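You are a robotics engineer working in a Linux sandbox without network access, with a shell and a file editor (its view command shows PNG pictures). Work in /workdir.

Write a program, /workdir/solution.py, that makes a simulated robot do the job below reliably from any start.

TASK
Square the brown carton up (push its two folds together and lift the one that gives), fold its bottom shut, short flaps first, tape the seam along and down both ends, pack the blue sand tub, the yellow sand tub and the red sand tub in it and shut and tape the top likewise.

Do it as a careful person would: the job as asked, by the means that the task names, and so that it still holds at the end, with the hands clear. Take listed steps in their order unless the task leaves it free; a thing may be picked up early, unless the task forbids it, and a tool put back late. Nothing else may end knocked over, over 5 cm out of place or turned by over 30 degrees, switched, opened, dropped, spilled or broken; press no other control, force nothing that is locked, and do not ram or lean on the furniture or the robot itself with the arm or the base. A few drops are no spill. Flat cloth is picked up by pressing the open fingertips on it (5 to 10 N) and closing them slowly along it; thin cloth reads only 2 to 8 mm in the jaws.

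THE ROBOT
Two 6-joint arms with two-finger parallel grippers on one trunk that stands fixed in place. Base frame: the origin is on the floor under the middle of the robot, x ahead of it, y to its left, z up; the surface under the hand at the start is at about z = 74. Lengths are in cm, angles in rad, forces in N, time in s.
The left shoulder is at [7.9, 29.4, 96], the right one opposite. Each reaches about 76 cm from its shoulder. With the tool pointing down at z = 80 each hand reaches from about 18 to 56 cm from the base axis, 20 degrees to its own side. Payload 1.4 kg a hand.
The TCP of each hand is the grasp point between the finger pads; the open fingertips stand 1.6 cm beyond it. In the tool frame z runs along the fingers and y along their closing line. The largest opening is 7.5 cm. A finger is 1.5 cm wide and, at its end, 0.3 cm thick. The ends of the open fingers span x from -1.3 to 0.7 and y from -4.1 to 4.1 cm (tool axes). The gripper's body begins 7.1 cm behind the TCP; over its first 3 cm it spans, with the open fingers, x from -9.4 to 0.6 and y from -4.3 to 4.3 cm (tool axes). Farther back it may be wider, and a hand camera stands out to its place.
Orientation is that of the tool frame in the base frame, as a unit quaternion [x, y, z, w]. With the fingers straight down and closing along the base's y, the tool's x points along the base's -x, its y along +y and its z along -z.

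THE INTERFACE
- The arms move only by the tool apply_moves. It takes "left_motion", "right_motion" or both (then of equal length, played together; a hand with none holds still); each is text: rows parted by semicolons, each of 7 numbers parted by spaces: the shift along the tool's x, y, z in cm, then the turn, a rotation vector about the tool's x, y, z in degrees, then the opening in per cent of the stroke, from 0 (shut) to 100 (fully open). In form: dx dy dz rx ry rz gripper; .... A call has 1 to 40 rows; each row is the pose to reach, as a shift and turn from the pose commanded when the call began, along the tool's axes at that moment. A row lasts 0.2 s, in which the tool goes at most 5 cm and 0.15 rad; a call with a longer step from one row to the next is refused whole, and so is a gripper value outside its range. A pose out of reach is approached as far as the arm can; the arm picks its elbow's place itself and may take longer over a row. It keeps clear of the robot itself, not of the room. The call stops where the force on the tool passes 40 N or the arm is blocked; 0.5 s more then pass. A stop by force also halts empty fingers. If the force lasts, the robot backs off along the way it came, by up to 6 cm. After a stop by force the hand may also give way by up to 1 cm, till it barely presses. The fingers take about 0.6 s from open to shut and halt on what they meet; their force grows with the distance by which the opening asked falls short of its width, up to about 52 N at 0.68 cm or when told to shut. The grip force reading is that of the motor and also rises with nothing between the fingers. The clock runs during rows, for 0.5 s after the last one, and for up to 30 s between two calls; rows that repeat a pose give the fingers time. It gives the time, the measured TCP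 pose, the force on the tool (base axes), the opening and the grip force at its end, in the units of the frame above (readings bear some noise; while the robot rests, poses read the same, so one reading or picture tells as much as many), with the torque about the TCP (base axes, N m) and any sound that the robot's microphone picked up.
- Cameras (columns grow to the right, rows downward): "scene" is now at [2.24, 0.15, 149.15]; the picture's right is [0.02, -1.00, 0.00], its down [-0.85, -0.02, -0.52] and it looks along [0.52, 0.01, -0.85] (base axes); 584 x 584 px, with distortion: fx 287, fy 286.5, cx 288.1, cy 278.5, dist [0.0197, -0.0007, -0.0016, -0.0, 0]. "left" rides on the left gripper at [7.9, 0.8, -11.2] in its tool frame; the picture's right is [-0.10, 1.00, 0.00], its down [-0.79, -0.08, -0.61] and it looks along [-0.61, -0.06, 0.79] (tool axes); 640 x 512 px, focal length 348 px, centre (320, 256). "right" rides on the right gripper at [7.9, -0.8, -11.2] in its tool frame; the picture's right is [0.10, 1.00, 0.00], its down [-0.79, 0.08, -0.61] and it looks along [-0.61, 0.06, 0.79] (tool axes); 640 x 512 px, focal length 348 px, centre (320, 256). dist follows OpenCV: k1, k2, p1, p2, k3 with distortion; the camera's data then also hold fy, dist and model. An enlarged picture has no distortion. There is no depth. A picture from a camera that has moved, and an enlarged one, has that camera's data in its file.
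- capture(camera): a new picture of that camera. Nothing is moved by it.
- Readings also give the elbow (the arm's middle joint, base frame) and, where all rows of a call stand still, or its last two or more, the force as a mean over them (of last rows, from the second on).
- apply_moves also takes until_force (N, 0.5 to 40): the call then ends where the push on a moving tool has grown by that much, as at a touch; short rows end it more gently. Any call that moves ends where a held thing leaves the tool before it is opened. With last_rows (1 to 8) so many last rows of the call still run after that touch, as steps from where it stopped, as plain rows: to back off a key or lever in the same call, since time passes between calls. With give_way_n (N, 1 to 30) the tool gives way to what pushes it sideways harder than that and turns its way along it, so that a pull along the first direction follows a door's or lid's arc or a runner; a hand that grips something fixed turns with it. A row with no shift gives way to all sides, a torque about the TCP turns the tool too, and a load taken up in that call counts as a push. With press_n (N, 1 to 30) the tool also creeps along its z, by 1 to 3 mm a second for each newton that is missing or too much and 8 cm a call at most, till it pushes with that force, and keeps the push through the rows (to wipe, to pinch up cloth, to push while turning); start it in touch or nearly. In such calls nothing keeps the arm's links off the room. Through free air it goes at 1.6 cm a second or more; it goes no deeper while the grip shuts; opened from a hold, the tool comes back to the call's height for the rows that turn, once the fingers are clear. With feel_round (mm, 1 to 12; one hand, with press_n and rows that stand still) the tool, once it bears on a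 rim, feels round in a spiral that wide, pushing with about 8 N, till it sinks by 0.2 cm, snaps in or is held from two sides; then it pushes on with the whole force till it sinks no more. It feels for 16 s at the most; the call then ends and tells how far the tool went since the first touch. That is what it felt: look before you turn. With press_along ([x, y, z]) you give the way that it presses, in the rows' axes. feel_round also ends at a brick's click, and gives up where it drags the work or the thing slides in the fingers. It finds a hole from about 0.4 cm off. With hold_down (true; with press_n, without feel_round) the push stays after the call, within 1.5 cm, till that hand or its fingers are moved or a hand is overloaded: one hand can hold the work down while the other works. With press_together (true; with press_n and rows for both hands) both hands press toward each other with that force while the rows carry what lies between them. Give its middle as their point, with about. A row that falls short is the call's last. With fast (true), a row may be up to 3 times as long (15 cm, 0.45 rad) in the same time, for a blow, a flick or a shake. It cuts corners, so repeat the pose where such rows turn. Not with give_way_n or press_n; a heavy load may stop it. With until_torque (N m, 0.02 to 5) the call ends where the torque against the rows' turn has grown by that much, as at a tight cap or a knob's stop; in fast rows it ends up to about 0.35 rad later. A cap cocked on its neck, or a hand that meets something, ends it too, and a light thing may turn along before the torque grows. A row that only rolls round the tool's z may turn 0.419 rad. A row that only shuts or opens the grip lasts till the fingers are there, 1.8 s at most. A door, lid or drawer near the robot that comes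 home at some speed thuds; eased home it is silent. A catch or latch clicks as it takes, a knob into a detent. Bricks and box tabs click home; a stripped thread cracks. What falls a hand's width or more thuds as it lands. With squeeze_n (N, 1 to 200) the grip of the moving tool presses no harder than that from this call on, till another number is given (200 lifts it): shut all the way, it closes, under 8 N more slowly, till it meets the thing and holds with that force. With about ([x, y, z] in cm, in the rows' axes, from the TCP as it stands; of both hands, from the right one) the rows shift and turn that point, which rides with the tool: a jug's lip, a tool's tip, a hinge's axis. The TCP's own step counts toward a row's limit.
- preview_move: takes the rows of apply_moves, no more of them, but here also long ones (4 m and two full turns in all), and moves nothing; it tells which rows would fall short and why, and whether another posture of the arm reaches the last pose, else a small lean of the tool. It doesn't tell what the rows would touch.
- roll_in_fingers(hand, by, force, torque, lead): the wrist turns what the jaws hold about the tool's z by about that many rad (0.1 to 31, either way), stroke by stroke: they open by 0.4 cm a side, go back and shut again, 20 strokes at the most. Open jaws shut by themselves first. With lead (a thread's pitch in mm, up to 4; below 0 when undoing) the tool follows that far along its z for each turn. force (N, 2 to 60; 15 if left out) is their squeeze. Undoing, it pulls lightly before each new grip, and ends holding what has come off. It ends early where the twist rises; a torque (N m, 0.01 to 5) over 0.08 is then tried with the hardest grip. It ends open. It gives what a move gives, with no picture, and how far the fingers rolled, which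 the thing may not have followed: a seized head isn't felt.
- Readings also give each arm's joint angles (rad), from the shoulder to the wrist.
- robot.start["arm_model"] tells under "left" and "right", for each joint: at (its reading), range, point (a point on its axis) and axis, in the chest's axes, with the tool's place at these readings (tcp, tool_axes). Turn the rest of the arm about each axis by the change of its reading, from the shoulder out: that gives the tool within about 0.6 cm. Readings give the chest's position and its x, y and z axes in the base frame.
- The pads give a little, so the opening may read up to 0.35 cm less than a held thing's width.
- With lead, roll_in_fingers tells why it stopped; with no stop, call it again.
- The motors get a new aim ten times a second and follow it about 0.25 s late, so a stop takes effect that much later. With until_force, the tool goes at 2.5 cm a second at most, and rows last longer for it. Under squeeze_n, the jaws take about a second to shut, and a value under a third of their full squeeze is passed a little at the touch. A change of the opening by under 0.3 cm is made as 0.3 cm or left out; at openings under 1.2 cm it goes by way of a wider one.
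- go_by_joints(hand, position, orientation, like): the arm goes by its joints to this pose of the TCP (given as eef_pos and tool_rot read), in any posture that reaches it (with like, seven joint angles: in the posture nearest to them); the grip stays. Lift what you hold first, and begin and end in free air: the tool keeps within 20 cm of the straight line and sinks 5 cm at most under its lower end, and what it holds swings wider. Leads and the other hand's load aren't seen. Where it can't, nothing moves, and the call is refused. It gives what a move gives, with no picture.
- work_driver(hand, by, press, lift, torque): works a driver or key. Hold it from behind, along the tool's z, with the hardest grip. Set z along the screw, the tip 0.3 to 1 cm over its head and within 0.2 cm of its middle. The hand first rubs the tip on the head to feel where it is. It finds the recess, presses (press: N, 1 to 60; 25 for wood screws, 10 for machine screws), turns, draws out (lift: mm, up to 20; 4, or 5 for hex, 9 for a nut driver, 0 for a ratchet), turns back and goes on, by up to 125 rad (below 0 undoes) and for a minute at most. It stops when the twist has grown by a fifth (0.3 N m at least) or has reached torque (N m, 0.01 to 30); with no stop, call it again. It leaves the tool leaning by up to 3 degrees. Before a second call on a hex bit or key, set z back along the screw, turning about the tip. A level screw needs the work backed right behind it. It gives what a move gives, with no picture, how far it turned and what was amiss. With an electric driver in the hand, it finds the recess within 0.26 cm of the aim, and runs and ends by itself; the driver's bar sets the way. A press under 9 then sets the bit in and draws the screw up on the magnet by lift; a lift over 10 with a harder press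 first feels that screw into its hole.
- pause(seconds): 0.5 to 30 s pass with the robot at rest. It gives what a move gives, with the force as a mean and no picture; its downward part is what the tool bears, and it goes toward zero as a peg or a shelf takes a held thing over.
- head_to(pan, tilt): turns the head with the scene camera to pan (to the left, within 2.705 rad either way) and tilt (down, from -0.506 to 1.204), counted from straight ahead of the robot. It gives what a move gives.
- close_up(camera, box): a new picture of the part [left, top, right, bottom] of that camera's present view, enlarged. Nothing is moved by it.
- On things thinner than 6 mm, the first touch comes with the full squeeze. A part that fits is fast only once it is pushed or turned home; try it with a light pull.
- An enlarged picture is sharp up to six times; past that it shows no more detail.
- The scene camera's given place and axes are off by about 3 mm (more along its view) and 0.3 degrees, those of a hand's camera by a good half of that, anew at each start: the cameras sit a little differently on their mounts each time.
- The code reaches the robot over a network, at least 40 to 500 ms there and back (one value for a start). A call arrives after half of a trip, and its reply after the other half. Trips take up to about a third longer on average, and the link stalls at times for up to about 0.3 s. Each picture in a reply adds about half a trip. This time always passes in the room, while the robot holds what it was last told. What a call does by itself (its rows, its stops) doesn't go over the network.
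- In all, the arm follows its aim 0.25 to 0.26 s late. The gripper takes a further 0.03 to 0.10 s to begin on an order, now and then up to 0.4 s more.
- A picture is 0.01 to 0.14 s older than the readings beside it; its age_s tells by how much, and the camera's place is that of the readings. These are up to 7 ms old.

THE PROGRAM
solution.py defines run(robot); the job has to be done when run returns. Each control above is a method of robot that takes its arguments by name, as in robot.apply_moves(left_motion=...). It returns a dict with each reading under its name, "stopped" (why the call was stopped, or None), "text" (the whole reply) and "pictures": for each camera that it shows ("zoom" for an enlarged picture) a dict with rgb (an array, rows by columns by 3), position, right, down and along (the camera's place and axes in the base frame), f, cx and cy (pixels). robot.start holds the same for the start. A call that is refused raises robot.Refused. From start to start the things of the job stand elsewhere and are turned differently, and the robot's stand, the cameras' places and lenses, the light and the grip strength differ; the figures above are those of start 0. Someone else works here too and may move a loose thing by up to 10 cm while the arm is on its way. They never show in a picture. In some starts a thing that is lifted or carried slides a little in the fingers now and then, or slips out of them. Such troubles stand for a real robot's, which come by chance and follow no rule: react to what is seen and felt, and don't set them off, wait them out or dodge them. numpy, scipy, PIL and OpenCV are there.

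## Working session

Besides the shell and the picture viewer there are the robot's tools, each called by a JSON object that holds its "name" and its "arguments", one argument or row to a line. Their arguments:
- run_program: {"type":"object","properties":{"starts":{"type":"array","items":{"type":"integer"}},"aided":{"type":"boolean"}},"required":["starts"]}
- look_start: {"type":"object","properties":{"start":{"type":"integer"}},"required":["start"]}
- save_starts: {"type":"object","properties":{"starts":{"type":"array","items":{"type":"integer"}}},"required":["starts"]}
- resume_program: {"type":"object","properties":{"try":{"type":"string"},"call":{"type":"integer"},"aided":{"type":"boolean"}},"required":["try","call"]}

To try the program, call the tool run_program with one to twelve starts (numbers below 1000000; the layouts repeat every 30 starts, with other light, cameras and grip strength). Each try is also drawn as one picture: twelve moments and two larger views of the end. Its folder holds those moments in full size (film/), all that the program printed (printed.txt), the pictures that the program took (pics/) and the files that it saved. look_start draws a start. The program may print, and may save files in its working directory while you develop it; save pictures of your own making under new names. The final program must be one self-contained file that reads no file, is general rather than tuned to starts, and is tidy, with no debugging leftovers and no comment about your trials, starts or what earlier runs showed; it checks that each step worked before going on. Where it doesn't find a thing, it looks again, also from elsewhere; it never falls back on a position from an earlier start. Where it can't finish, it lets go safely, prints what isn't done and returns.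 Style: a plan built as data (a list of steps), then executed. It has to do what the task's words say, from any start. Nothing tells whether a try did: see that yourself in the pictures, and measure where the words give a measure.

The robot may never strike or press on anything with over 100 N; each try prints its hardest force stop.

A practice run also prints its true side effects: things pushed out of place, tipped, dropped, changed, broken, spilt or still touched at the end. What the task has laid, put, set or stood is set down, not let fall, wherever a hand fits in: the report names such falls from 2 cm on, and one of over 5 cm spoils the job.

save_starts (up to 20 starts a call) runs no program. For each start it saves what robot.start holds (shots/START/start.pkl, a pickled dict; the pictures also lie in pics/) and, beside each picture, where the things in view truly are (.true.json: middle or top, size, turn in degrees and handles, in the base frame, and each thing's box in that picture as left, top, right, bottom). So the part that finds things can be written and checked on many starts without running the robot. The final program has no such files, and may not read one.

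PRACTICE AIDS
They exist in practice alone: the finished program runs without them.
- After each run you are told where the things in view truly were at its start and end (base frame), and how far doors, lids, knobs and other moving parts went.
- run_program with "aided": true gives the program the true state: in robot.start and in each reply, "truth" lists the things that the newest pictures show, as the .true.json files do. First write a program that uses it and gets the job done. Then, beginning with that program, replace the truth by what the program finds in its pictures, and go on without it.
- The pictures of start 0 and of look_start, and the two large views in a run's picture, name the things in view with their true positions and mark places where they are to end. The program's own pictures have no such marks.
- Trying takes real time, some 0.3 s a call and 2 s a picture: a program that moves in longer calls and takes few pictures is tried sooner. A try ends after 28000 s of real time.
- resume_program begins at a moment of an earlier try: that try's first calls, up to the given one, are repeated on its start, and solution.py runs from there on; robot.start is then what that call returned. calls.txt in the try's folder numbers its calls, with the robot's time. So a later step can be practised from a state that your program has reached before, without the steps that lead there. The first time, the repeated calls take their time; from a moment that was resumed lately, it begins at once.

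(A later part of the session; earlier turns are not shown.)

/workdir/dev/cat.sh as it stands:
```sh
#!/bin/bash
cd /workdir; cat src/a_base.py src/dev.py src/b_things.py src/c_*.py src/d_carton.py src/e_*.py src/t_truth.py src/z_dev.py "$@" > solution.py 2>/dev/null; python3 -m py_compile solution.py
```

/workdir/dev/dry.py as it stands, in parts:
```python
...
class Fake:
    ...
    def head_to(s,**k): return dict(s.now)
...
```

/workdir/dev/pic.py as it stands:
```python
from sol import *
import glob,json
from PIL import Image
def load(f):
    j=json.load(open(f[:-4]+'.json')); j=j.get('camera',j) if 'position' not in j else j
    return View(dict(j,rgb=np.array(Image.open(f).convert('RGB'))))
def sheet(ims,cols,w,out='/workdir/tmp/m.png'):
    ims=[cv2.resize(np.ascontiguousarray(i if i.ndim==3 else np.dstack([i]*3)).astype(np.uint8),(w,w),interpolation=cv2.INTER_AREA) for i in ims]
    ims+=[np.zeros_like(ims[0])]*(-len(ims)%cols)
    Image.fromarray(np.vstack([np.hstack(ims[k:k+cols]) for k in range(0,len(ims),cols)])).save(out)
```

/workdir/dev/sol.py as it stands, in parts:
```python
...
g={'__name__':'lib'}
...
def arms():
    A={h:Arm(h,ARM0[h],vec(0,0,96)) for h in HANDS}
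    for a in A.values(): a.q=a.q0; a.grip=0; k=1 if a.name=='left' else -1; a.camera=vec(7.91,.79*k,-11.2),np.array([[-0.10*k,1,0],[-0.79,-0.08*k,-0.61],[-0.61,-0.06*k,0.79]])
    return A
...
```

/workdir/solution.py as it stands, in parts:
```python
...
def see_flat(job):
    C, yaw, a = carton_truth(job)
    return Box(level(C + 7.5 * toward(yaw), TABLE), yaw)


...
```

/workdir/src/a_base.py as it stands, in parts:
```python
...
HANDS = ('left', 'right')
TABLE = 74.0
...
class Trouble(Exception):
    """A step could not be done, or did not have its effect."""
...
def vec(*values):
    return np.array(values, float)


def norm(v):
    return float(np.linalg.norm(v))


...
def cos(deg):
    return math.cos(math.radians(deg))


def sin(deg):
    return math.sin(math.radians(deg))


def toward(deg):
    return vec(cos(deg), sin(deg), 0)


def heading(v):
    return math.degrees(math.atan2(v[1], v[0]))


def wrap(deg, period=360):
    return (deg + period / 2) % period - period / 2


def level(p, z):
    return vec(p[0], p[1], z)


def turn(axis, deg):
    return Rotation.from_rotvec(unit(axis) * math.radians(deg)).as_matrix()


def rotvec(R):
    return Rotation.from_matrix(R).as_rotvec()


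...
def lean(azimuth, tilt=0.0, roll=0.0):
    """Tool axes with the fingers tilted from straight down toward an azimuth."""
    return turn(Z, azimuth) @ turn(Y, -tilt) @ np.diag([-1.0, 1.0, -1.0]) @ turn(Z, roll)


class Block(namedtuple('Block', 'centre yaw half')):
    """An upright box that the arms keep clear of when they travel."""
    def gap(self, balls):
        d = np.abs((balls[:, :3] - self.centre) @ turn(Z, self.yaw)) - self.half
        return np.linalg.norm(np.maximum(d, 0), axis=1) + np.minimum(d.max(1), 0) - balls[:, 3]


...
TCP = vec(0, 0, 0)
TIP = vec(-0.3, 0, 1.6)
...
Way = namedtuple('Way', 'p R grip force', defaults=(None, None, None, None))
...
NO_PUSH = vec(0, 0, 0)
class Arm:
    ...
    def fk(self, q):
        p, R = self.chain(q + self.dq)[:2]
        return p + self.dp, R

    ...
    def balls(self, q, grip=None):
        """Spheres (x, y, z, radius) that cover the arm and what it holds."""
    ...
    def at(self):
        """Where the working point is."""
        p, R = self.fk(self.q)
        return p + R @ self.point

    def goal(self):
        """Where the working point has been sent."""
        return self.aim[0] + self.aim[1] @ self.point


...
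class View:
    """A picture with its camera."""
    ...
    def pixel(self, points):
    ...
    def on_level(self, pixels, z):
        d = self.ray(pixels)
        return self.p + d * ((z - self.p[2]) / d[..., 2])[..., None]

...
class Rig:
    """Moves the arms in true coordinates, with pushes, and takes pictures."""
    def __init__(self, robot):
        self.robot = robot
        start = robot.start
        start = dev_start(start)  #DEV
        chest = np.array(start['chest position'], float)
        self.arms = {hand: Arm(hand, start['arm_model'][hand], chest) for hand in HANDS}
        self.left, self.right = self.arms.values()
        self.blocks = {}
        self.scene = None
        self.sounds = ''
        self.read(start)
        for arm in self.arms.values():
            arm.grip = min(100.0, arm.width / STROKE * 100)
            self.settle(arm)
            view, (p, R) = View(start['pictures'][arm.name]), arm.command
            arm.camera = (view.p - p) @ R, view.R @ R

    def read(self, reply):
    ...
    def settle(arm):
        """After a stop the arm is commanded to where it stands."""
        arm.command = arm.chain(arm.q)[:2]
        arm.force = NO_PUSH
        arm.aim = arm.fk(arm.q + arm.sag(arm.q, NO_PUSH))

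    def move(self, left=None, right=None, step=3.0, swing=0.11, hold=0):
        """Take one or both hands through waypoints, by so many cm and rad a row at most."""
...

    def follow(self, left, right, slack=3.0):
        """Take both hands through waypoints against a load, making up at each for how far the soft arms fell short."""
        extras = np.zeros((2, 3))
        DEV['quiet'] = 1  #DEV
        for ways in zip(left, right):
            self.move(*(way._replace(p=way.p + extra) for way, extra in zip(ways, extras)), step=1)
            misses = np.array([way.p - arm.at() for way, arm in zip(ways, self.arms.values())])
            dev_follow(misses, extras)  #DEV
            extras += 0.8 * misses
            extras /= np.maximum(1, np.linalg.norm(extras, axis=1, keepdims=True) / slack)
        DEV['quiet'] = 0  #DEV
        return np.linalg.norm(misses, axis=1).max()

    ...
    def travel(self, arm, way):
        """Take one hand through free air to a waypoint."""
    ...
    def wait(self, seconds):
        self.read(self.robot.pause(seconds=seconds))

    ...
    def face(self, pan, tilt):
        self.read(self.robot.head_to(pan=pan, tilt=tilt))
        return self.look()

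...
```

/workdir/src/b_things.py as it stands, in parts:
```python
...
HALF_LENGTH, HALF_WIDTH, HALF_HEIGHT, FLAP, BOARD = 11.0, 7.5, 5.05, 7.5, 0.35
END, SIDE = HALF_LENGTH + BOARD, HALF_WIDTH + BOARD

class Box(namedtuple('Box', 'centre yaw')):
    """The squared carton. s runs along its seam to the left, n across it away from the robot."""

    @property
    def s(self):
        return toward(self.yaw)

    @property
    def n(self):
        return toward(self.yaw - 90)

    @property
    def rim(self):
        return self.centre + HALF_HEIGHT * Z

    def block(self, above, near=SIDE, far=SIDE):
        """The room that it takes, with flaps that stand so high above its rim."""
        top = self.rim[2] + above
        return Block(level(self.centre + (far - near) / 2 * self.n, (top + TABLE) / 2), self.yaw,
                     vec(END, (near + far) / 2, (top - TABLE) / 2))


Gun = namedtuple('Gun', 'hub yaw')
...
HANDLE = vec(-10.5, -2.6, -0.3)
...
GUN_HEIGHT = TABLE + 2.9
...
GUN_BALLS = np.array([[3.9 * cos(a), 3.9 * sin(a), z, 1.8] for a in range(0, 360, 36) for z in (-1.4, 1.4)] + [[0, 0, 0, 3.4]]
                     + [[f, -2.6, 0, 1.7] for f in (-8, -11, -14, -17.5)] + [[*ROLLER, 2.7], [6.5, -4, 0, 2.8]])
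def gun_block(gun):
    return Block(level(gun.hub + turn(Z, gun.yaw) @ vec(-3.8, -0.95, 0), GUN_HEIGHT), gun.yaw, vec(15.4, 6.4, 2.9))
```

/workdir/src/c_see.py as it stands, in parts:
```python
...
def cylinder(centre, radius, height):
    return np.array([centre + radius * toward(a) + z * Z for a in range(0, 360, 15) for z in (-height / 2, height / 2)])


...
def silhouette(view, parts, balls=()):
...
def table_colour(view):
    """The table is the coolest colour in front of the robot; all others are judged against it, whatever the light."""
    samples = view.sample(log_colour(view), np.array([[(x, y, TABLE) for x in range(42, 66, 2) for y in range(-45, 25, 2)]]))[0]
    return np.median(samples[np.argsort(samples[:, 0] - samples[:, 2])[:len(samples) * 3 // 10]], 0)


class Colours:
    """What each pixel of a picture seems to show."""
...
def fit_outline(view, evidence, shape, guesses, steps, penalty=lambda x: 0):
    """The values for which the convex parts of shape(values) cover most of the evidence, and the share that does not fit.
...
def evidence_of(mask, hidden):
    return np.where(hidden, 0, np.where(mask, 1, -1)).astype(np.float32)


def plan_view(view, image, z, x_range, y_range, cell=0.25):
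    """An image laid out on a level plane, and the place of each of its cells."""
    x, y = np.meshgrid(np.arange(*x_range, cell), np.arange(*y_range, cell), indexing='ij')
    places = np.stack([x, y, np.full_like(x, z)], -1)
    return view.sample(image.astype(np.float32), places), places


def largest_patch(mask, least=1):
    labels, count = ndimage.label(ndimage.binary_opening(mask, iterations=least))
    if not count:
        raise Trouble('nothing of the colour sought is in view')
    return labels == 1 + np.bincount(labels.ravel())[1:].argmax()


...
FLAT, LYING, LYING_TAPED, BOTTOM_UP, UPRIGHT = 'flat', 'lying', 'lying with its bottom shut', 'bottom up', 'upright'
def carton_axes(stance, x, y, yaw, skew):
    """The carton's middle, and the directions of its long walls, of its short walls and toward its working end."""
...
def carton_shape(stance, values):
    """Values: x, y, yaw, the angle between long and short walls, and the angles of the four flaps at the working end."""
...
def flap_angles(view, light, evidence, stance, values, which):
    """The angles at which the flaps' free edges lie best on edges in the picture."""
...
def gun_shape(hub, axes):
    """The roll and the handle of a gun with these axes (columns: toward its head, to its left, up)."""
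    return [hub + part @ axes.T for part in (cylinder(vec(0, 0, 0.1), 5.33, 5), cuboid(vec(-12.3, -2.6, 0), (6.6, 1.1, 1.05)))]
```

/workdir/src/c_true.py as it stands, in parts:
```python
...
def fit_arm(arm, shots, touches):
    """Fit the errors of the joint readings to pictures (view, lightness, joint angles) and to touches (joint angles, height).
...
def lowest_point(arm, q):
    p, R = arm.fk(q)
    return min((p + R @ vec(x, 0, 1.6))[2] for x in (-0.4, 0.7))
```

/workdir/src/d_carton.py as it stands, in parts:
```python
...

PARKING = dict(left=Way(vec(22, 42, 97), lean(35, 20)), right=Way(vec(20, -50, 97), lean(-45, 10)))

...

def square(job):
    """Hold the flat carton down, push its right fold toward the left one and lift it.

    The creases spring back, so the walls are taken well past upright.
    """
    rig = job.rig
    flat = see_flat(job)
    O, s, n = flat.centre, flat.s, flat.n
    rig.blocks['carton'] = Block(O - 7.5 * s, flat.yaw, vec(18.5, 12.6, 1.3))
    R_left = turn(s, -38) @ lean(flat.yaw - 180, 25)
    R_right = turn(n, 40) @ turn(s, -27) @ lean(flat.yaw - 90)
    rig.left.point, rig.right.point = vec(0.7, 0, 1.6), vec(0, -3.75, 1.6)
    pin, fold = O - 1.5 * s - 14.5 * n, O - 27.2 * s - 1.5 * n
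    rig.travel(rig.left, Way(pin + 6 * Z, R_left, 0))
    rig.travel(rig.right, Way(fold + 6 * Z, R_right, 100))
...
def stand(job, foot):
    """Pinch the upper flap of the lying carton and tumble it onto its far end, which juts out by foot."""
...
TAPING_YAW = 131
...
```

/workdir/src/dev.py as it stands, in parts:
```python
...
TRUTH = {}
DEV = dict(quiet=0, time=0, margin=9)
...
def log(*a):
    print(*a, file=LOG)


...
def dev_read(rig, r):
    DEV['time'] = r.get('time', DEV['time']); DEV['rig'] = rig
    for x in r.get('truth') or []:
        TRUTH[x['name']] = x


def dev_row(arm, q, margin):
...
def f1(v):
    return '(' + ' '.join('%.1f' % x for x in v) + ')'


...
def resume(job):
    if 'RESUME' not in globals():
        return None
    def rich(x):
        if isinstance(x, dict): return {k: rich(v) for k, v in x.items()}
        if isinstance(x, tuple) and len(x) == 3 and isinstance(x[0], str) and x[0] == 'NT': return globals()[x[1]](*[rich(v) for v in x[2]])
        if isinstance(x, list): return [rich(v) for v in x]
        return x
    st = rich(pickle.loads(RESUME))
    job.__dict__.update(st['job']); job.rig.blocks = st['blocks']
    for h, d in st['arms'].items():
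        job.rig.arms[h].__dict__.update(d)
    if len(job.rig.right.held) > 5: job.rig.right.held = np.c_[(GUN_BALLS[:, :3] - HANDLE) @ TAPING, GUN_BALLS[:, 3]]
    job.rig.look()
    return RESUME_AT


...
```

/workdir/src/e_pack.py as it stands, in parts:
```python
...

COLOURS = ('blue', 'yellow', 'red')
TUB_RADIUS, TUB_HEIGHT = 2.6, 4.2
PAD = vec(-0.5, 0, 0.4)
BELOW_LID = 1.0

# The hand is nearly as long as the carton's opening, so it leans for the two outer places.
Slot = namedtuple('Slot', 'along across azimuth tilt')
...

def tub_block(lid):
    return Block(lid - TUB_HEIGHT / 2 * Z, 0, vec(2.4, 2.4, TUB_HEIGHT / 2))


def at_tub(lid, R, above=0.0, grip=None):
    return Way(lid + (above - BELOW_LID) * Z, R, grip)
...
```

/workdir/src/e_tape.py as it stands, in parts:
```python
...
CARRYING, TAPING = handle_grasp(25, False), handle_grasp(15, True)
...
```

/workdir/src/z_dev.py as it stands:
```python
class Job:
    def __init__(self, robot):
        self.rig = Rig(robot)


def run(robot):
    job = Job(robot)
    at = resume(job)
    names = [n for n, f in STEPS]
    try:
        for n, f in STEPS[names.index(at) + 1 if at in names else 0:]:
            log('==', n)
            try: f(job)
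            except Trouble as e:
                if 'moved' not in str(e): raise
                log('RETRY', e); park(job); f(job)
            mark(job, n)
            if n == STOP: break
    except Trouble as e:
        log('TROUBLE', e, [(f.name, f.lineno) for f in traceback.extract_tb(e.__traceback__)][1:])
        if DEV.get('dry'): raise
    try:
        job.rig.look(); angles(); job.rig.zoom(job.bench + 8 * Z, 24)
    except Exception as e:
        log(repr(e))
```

```bash
cd /workdir && cat > src/c_work.py <<'E'


# ---------------------------------------------------------------- finding the things

PARKING = dict(left=Way(vec(22, 42, 97), lean(35, 20)), right=Way(vec(20, -50, 97), lean(-45, 10)))
HEAD_POSES = ((-0.35, 0.95), (-0.65, 0.85), (0.0, 0.85))
BOARDS_BEHIND = 41


def park(job, *hands):
    """Take the hands out of the scene camera's view of the work."""
    for hand in hands or HANDS:
        arm = job.rig.arms[hand]
        arm.point = TIP
        if norm(arm.goal() - PARKING[hand].p) > 1:
            job.rig.travel(arm, PARKING[hand])


def glance(job, point=None, radius=None):
    """A picture of the scene or of a part of it, its colours, and the pixels that the arms hide."""
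    view = job.rig.look() if point is None else job.rig.zoom(point, radius)
    hidden = silhouette(view, [], [arm.balls(arm.q) + (0, 0, 0, 0.8) for arm in job.rig.arms.values()]) > 0
    return view, Colours(view, job.table), hidden


def search(job, find):
    """Find a thing; where that fails, look again with the head turned elsewhere."""
    try:
        for pose in HEAD_POSES:
            job.rig.face(*pose)
            try:
                return find()
            except Trouble as trouble:
                log('   SEARCH', pose, trouble)  #DEV
                failure = trouble
        raise failure
    finally:
        job.rig.face(*HEAD_POSES[0])


def table_patch(job, view, mask, z, least):
    """The places of the largest patch of a colour on the table."""
    image, places = plan_view(view, mask, z, (job.edge + 0.5, job.edge + BOARDS_BEHIND), (-80, 40))
    return places[largest_patch(ndimage.binary_fill_holes(image > 0.5), least)]


def see_table(job):
    job.table = table_colour(job.rig.look())
    view, colours, _ = glance(job)
    image, places = plan_view(view, colours.table, TABLE, (20, 75), (-60, 40), 0.5)
    top = largest_patch(image > 0.5, 2)
    job.edge = np.percentile(places[top.argmax(0), 0, 0][top.any(0)], 30) + 1.2
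    job.rig.blocks['table'] = Block(vec(job.edge + 50, 0, TABLE - 10), 0, vec(50, 120, 10))
    job.rig.blocks['boards'] = Block(vec(job.edge + BOARDS_BEHIND + 17, 0, TABLE), 0, vec(20, 120, 60))


def see_tray(job):
    view, colours, hidden = glance(job)
    middle, size, yaw = cv2.minAreaRect(table_patch(job, view, colours.dark & ~hidden, TABLE + 0.8, 3)[:, :2].astype(np.float32))
    if not 15 < min(size) <= max(size) < 24:
        raise Trouble('the tray is not found')
    job.rig.blocks['tray'] = Block(level(middle, TABLE), yaw, vec(size[0] / 2 - 0.3, size[1] / 2 - 0.3, 1.2))
    dev_seen('order tray', middle)  #DEV


def tub_block(lid):
    return Block(lid - TUB_HEIGHT / 2 * Z, 0, vec(2.4, 2.4, TUB_HEIGHT / 2))


def on_tray(job, place, margin=0.0):
    tray = job.rig.blocks['tray']
    return bool((np.abs((place - tray.centre) @ turn(Z, tray.yaw)) < tray.half - margin)[:2].all())


def find_lid(view, mask, z, x_range, y_range):
    """The middle of the patch that is most like a tub's lid, or None."""
    image, places = plan_view(view, mask, z - 0.4, x_range, y_range)
    radius = np.hypot(*np.mgrid[-16:17, -16:17]) / 4
    disc, ring = radius < 2.4, (radius > 3.2) & (radius < 4)
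    likeness = cv2.filter2D(image, -1, disc / disc.sum() - ring / ring.sum(), borderType=cv2.BORDER_CONSTANT)
    best = places[np.unravel_index(likeness.argmax(), likeness.shape)]
    if likeness.max() > 0.6:
        return level(places[(image > 0.5) & (np.linalg.norm(places - best, axis=2) < 3.6)].mean(0), z)


def see_tub(job, colour):
    """The middle of the top of a tub's lid."""
    def find():
        view, colours, _ = glance(job)
        for z in (TABLE + TUB_HEIGHT + TRAY_FLOOR, TABLE + TUB_HEIGHT):
            lid = find_lid(view, getattr(colours, colour), z, (job.edge - 3, job.edge + BOARDS_BEHIND - 3), (-70, 45))
            if lid is None:
                raise Trouble('the %s tub is not found' % colour)
            if on_tray(job, lid):
                break
        return lid

    lid = search(job, find)
    job.rig.blocks[colour] = tub_block(lid)
    dev_seen(colour + ' sand tub', lid)  #DEV
    return lid


def fit_gun(job, hub, yaws):
    view, colours, hidden = glance(job, hub - 5 * X, 24)
    mask = colours.orange | colours.red
    near = silhouette(view, [cylinder(hub, 22, 4)]) > 0
    if job.box:
        hidden |= silhouette(view, carton_shape(job.stance, job.carton)) > 0
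    evidence = evidence_of(mask, hidden | ~near | colours.brown & ~mask)
    (x, y, yaw), misfit = fit_outline(view, evidence, lambda v: gun_shape(level(v, GUN_HEIGHT), turn(Z, v[2])),
                                      [vec(*hub[:2], yaw) for yaw in yaws], (0.7, 0.7, 5))
    log('   GUN %.1f %.1f yaw %.1f misfit %.2f' % (x, y, yaw, misfit))  #DEV
    if misfit > 0.45:
        raise Trouble('the tape gun is not found')
    return Gun(vec(x, y, GUN_HEIGHT), wrap(yaw))


def see_gun(job):
    def find():
        view, colours, hidden = glance(job)
        if job.box:
            hidden |= silhouette(view, carton_shape(job.stance, job.carton)) > 0
        hub = table_patch(job, view, (colours.orange | colours.red) & ~hidden, TABLE + 4, 12).mean(0)
        return fit_gun(job, level(hub, GUN_HEIGHT), range(-180, 180, 15))

    job.gun = search(job, find)
    job.rig.blocks['gun'] = gun_block(job.gun)
    dev_seen('red tape gun', job.rig.blocks['gun'].centre, job.gun.yaw)  #DEV
    return job.gun


def carton_evidence(job, view, colours, hidden):
    """Tape, the table's wooden edge and the pictures on the boards are brown too, so they count for little."""
    if 'gun' in job.rig.blocks:
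        hidden = hidden | (silhouette(view, [], [np.c_[job.gun.hub + GUN_BALLS[:, :3] @ turn(Z, job.gun.yaw).T, GUN_BALLS[:, 3] + 0.5]]) > 0)
    evidence = evidence_of(colours.brown, hidden | colours.red | colours.yellow | colours.blue)
    top = np.array([(x, y, TABLE) for x in (job.edge + 0.5, job.edge + BOARDS_BEHIND) for y in range(-70, 41, 5)])
    evidence[(evidence > 0) & (colours.orange | (silhouette(view, [top]) == 0))] = 0.02
    return evidence


def fit_carton(job, middle, stances, scan):
    view, colours, hidden = glance(job, middle, 26)
    evidence = carton_evidence(job, view, colours, hidden)
    spot = np.argwhere(largest_patch(evidence > 0.5, 3)).mean(0)[::-1]
    fits = []
    for stance in stances:
        skew = 2 if stance == FLAT else 90
        shape = partial(carton_shape, stance)
        guesses = [np.r_[job.carton[:3], skew, job.carton[4:]]] if job.box else []
        for yaw in range(45, 180, 15):
            guess = np.r_[0, 0, yaw, skew, job.carton[4:]]
            offset = np.vstack(shape(guess)).mean(0)
            guess[:2] = (view.on_level(spot, offset[2]) - offset)[:2]
            guesses.append(guess)
        fits.append((*fit_outline(view, evidence, shape, guesses, (1, 1, 4, 4, 10, 10, 10, 10),
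                                  lambda v: ((v[3] - skew) / 200) ** 2 + 1e-4 * np.abs(v[4:] - job.carton[4:]).sum()), stance))
    values, misfit, stance = min(fits, key=lambda fit: fit[1])
    values[4:] = job.carton[4:]
    if scan:
        values[4:] = flap_angles(view, colours.light, evidence, stance, values, scan)
    dev_carton(view, evidence, stance, values, fits)  #DEV
    if misfit > 0.22:
        raise Trouble('the carton is not found')
    return stance, values


def see_box(job, stances=None, scan=()):
    """Find the carton in one of these stances, and measure the flaps named in scan."""
    def find():
        view, colours, hidden = glance(job)
        middle = table_patch(job, view, carton_evidence(job, view, colours, hidden) > 0.5, TABLE + 5 * bool(job.box), 6).mean(0)
        return fit_carton(job, middle, stances or [job.stance], scan)

    job.stance, job.carton = search(job, find)
    x, y, yaw = job.carton[:3]
    job.box = Box(vec(x, y, TABLE) if job.stance == FLAT else carton_axes(job.stance, *job.carton[:4])[0], yaw)
    corners = np.vstack(carton_shape(job.stance, job.carton)) @ turn(Z, yaw)
    low, high = corners.min(0), corners.max(0)
    job.rig.blocks['carton'] = Block(turn(Z, yaw) @ (low + high) / 2, yaw, (high - low) / 2)
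    return job.box


def confirm_box(job):
    """With the hands about to touch it, make sure that the carton is still where it was seen."""
    values = fit_carton(job, job.rig.blocks['carton'].centre, [job.stance], ())[1]
    if norm(values[:2] - job.carton[:2]) > 1.3 or abs(values[2] - job.carton[2]) > 7:
        raise Trouble('the carton has been moved')


def free_spot(job, x, y, yaw, length, width):
    """The place nearest to (x, y), to the right of the tray, where an outline of these half sizes is clear of it."""
    outline = [(a, b, 0) for a in np.linspace(-length, length, 13) for b in np.linspace(-width, width, 13)] @ turn(Z, yaw).T
    while job.rig.blocks['tray'].gap(np.c_[outline + (x, y, TABLE), np.zeros(len(outline))]).min() < 1.2:
        y -= 0.25
    return vec(x, y, TABLE)


def survey(job):
    """Find everything, and choose the places to work at."""
    job.rig.blocks['things'] = Block(vec(75, 0, TABLE), 0, vec(47, 120, 8))
    park(job)
    search(job, partial(see_table, job))
    search(job, partial(see_tray, job))
    for colour in COLOURS:
        see_tub(job, colour)
    job.gun_home = see_gun(job)
    see_box(job)
    del job.rig.blocks['things']
    spots(job)


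def spots(job):
    home = job.gun_home.hub
    y = max(-20.5, home[1] + 27.5)
    job.flat = Box(free_spot(job, max(52, job.edge + 16), max(-19, home[1] + 35), 90, 11.4, 12.6), 90)
    job.bench = free_spot(job, max(46, job.edge + 10), y, 90, END, SIDE + 1.5)
    job.taping = free_spot(job, max(48, job.edge + 11), y, TAPING_YAW, END, SIDE)
    job.gun_rest = Gun(vec(max(53, job.edge + 14), job.taping[1] - 24, GUN_HEIGHT), 52)
    log('SPOTS', job.edge, f1(job.flat.centre), f1(job.bench), f1(job.taping))  #DEV


# Poses (x, y, z, azimuth, tilt, roll) in which the scene camera sees a hand's landmarks against the table.
SHOWING = dict(left=[(39, -24, 97, -20, 70, 85), (40, -25, 100, -95, 75, 0), (37, -19, 100, -90, 50, -85), (38, -21, 99, -80, 60, -100),
                     (52, -23, 91, -70, 75, -75), (54, -23, 90, -60, 75, -100), (49, -8, 99, -20, 70, -60), (51, -19, 87, 10, 70, -40)],
               right=[(48, -12, 91, 95, 60, 0), (43, -11, 96, 75, 75, -5), (44, -11, 90, 30, 70, -75), (44, -11, 97, 75, 75, 75),
                      (55, -14, 89, 85, 70, 105), (52, -21, 89, 75, 20, 65), (38, -13, 99, 15, 15, -15), (37, -31, 95, -45, 60, 55)])


def on_flat(job, flat, hand):
    """A place on top of the flat carton, well inside the table's edge, for this hand's fingertips."""
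    along, height = dict(left=(7, 0.87), right=(-14, 1.25))[hand]
    place = flat.centre + along * flat.s + height * Z
    return place + np.clip(job.edge + 5 - place[0], -2, 4) * flat.n


def calibrate(job, hand):
    """The readings are off by centimetres, so show the hand to the scene camera and touch the flat carton with it."""
    rig, arm = job.rig, job.rig.arms[hand]
    shots, touches = [], []
    arm.point = TCP
    for x, y, z, *angles in SHOWING[hand]:
        rig.travel(arm, Way(vec(x, y, z), lean(*angles), 100))
        rig.wait(0.5)
        p, R = arm.fk(arm.q)
        view, colours, _ = glance(job, p + R @ vec(2, 0, -5), 15)
        shots.append((view, colours.light, arm.q))
    fit_arm(arm, shots, touches)
    rig.settle(arm)
    park(job, hand)
    place = on_flat(job, see_box(job), hand)
    for tilt in dict(left=(62, 45), right=(55, 20))[hand]:
        rig.travel(arm, Way(place + 4 * Z, lean(heading(place - arm.points[0]), tilt), 0))
        for height in np.arange(2, -5, -0.7):
            rig.move(**{hand: Way(place + height * Z)}, step=0.7)
            log('      touch %.1f low %.2f lag %.2f' % (height, lowest_point(arm, arm.q) - place[2], (arm.at() - arm.goal())[2]))  #DEV
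            if (arm.at() - arm.goal())[2] > 2.2:
                touches.append((arm.q, place[2] - 0.4))
                break
        rig.move(**{hand: Way(level(arm.at(), place[2] + 4))})
    pickle.dump(([(v.__dict__, l, q) for v, l, q in shots], touches, arm.camera), open('cal_%s.pkl' % hand, 'wb'))  #DEV
    if fit_arm(arm, shots, touches) < 6:
        raise Trouble('the %s hand is not seen well enough' % hand)
    rig.settle(arm)
    park(job, hand)
E
cat > src/t_truth.py <<'E'


def carton_parts(x, now):
    R = Rotation.from_rotvec(x[3:6]).as_matrix(); u, w, m = R[:, 0], R[:, 1], R[:, 2]
    d, e = cos(x[6]) * u + sin(x[6]) * m, -sin(x[6]) * u + cos(x[6]) * m
    out = {}
    for name, c, inward, h, ax in (('front', -7.5 * d, m, 5.05, u), ('back', 7.5 * d, -m, 5.05, u), ('left', -11 * u, -e, 4.7, d), ('right', 11 * u, e, 4.7, d)):
        c = x[:3] + c - 0.175 * inward
        out['brown carton' + ('' if name == 'front' else ' %s wall' % name)] = (c, None if name == 'front' else w)
        for end, k in (('top', 1), ('bottom', -1)):
            n = 'brown carton %s %s flap' % (name, end); f = now.get(n, 0)
            out[n] = (c + k * (h + 3.75 * cos(f)) * w + 3.75 * sin(f) * inward, ax)
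    return out


def carton_fit(quiet=False):
    T = {k: t for k, t in DEV.get('fresh', {}).items() if 'carton' in k and 'inside' not in k and 'centre' in t}
    if DEV.get('dry') or len(T) < 3: return
    now = {k: t['now'] for k, t in T.items() if 'now' in t}
    def res(x):
        P = carton_parts(x, now); r = [0.003 * (x[6] - 90)]
        for k, t in T.items():
            r += list(P[k][0] - t['centre'])
            if 'axis' in t: r += list(10 * np.cross(P[k][1], t['axis']))
            if k.endswith('wall'): r.append(0.3 * (x[6] - (180 - t['now'] if 'back' in k else t['now'])))
        return r
    c0 = np.mean([t['centre'] for t in T.values()], 0)
    fit = min((least_squares(res, np.r_[c0, rotvec(turn(Z, yaw) @ turn(X, p)), 60]) for p in (0, -90, 180, 90) for yaw in (-90,)), key=lambda f: f.cost)
    x = fit.x; R = Rotation.from_rotvec(x[3:6]).as_matrix()
    s = R[:, 0] * np.sign(R[1, 0])
    if not quiet:
        log('   CARTON', f1(x[:3]), 'yaw %.0f roll %.0f' % (heading(s), math.degrees(math.asin(s[2]))), 'pitch %.0f' % math.degrees(math.atan2(R[:, 1] @ toward(heading(s) - 90), R[2, 1])), 'a %.0f' % x[6])
    return x[:3], heading(s), x[6]


def dev_carton(view, evidence, stance, values, fits):
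    t = carton_fit(True)
    err = '' if t is None else 'err %s yaw %.1f skew %.0f' % (f1((carton_axes(stance, *values[:4])[0] - t[0])), values[2] - t[1], t[2])
    log('   BOX', stance, f1(values), 'misfit', ' '.join('%.2f' % f[1] for f in fits), err)
    im = view.rgb.copy(); im[evidence == 0] //= 2
    for P in carton_shape(stance, values): cv2.polylines(im, [cv2.convexHull(np.round(view.pixel(P) * 16).astype(np.int32))], True, (0, 255, 0), 1, cv2.LINE_AA, 4)
    cv2.imwrite('box_%04d.jpg' % DEV['time'], im[..., ::-1])


def dev_seen(name, p, yaw=None):
    t = DEV.get('fresh', {}).get(name)
    log('   SEEN', name, f1(p[:2]), '' if t is None else 'err ' + f1(np.array(p[:2]) - t['centre'][:2]) + ('' if yaw is None else ' %.1f' % (yaw - t['yaw'])))


def gun_truth(job, seam):
    t = DEV.get('fresh', {}).get('red tape gun')
    if t and not DEV.get('dry'):
        p, R = seam.arm.fk(seam.arm.q)
        c = p + R @ ((vec(-3.8, -0.95, 0) - HANDLE) @ TAPING)
        e = vec(*t['centre']) - c
        log('   GUN true-model s %.1f n %.1f z %.1f' % (e @ seam.s, e @ seam.n, e[2]), t.get('yaw'), t.get('tilt'))
E
python3 - <<'E'
import re
s=open('src/dev.py').read()
s=s.replace("        TRUTH[x['name']] = x\n","        TRUTH[x['name']] = x\n    if r.get('truth'): DEV['fresh'] = {x['name']: x for x in r['truth']}\n")
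s=s.replace("    job.rig.look()\n    return RESUME_AT","    job.rig.face(*HEAD_POSES[0])\n    return RESUME_AT")
s=re.sub(r"CAL28 = .*\n","",s)
open('src/dev.py','w').write(s)
s=open('src/a_base.py').read()
s=s.replace("""        self.read(self.robot.head_to(pan=pan, tilt=tilt))
        return self.look()""","""        if self.head != (pan, tilt):
            self.head = pan, tilt
            self.read(self.robot.head_to(pan=pan, tilt=tilt))
            self.look()""").replace("        self.scene = None\n","        self.scene = self.head = None\n")
open('src/a_base.py','w').write(s)
s=open('src/e_pack.py').read()
s=s.replace("""COLOURS = ('blue', 'yellow', 'red')
TUB_RADIUS, TUB_HEIGHT = 2.6, 4.2
""","").replace('''def tub_block(lid):
    return Block(lid - TUB_HEIGHT / 2 * Z, 0, vec(2.4, 2.4, TUB_HEIGHT / 2))


''','')
open('src/e_pack.py','w').write(s)
s=open('src/b_things.py').read()
s=s.replace("\n\nclass Box(","\nCOLOURS = ('blue', 'yellow', 'red')\nTUB_RADIUS, TUB_HEIGHT, TRAY_FLOOR = 2.6, 4.2, 0.4\n\n\nclass Box(")
open('src/b_things.py','w').write(s)
s=open('src/d_carton.py').read()
a=s.index("PARKING = "); b=s.index("def square(job)")
s=s[:a]+'''def is_in_place(job):
    flat = see_box(job)
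    return norm(flat.centre - job.flat.centre) < 2 and abs(flat.yaw - job.flat.yaw) < 6


def slide_flat(job):
    """Press a fingertip of each hand on the flat carton, and draw it to the place where it is squared."""
    rig, flat = job.rig, job.box
    rig.left.point = rig.right.point = TIP
    grips = {hand: (on_flat(job, flat, hand) - flat.centre) @ turn(Z, flat.yaw) for hand in HANDS}

    def tips(share, above=0.0, push=0.0):
        centre, yaw = (a + share * (b - a) for a, b in zip(flat, job.flat))
        places = {hand: centre + turn(Z, yaw) @ grips[hand] + above * Z for hand in HANDS}
        return {hand: Way(place, lean(heading(place - rig.arms[hand].points[0]), *dict(left=(55, -70), right=(25, 0))[hand]), 0, -push * Z)
                for hand, place in places.items()}

    for hand, way in tips(0, 4).items():
        rig.travel(rig.arms[hand], way)
    confirm_box(job)
    rig.move(**tips(0), step=1)
    rig.move(**tips(0, 0, 4))
    path = [tips(share, 0, 4) for share in (0.25, 0.5, 0.75, 1, 1, 1)]
    rig.follow(*([ways[hand] for ways in path] for hand in HANDS), only=vec(1, 1, 0))
    rig.move(**{hand: [Way(arm.at(), force=NO_PUSH), Way(arm.at() + 4 * Z)] for hand, arm in rig.arms.items()})
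    rig.blocks['carton'] = rig.blocks['carton']._replace(centre=job.flat.centre - 7.5 * job.flat.s + 0.6 * Z, yaw=job.flat.yaw)
    park(job)


'''+s[b:]
s=s.replace("flat = see_flat(job)","flat = see_box(job)")
open('src/d_carton.py','w').write(s)
s=open('src/a_base.py').read()
s=s.replace("def follow(self, left, right, slack=3.0):","def follow(self, left, right, slack=3.0, only=1):").replace("misses = np.array([way.p - arm.at() for way, arm in zip(ways, self.arms.values())])","misses = only * np.array([way.p - arm.at() for way, arm in zip(ways, self.arms.values())])")
open('src/a_base.py','w').write(s)
s=open('src/z_dev.py').read()
s=s.replace("        self.rig = Rig(robot)\n","        self.rig = Rig(robot)\n        self.stance, self.carton, self.box = FLAT, np.zeros(8), None\n")
s=s.replace("job.rig.zoom(job.bench + 8 * Z, 24)","job.rig.zoom(job.bench + 8 * Z, 28)")
open('src/z_dev.py','w').write(s)
E
cat > tmp/cal.py <<'E'
def slide(job):
    for k in range(3):
        if is_in_place(job): return
        slide_flat(job)
def sq(job):
    square(job); see_box(job, [FLAT, LYING])
def st(job):
    stand(job, FLAP + .15); see_box(job, [LYING, BOTTOM_UP], (0, 1, 2, 3))
STEPS = [('survey', survey), ('cal_l', partial(calibrate, hand='left')), ('cal_r', partial(calibrate, hand='right')), ('slide', slide), ('square', sq), ('stand', st)]
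STOP = None
E
cat > tmp/w.py <<'E'
from pic import *
import time
class R:
    def __init__(s,v): s.v=v; s.blocks={}; s.arms={}
    def look(s): return s.v
    def face(s,*a): pass
    def zoom(s,p,r): return s.v
class J: pass
out={}
for n in range(30):
    st=pickle.load(open('/workdir/shots/%d/start.pkl'%n,'rb')); j=J(); j.rig=R(View(st['pictures']['scene'])); j.box=None; j.stance=FLAT; j.carton=np.zeros(8)
    g['dev_carton']=g['dev_seen']=g['log']=lambda *a:0
    try: see_table(j); gun=see_gun(j); out[n]=gun; print(n,round(j.edge,1),gun.hub[:2],round(gun.yaw),end=' | ')
    except Trouble as e: print(n,e,end=' | ')
E
dev/cat.sh tmp/cal.py; ./py tmp/w.py
```

```text
0 nothing of the colour sought is in view | 1 nothing of the colour sought is in view | 2 39.7 [ 70.12 -51.09] 1 | 3 nothing of the colour sought is in view | 4 nothing of the colour sought is in view | 5 the tape gun is not found | 6 nothing of the colour sought is in view | 7 the tape gun is not found | 8 nothing of the colour sought is in view | 9 the tape gun is not found | 10 nothing of the colour sought is in view | 11 the tape gun is not found | 12 30.2 [ 61.71 -42.91] 4 | 13 nothing of the colour sought is in view | 14 35.2 [ 60.29 -62.86] 4 | 15 nothing of the colour sought is in view | 16 nothing of the colour sought is in view | 17 nothing of the colour sought is in view | 18 nothing of the colour sought is in view | 19 nothing of the colour sought is in view | 20 40.7 [ 72.4  -46.78] 26 | 21 the tape gun is not found | 22 nothing of the colour sought is in view | 23 the tape gun is not found | 24 nothing of the colour sought is in view | 25 the tape gun is not found | 26 34.2 [ 63.52 -48.9 ] 9 | 27 the tape gun is not found | 28 the tape gun is not found | 29 nothing of the colour sought is in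 view | 
```

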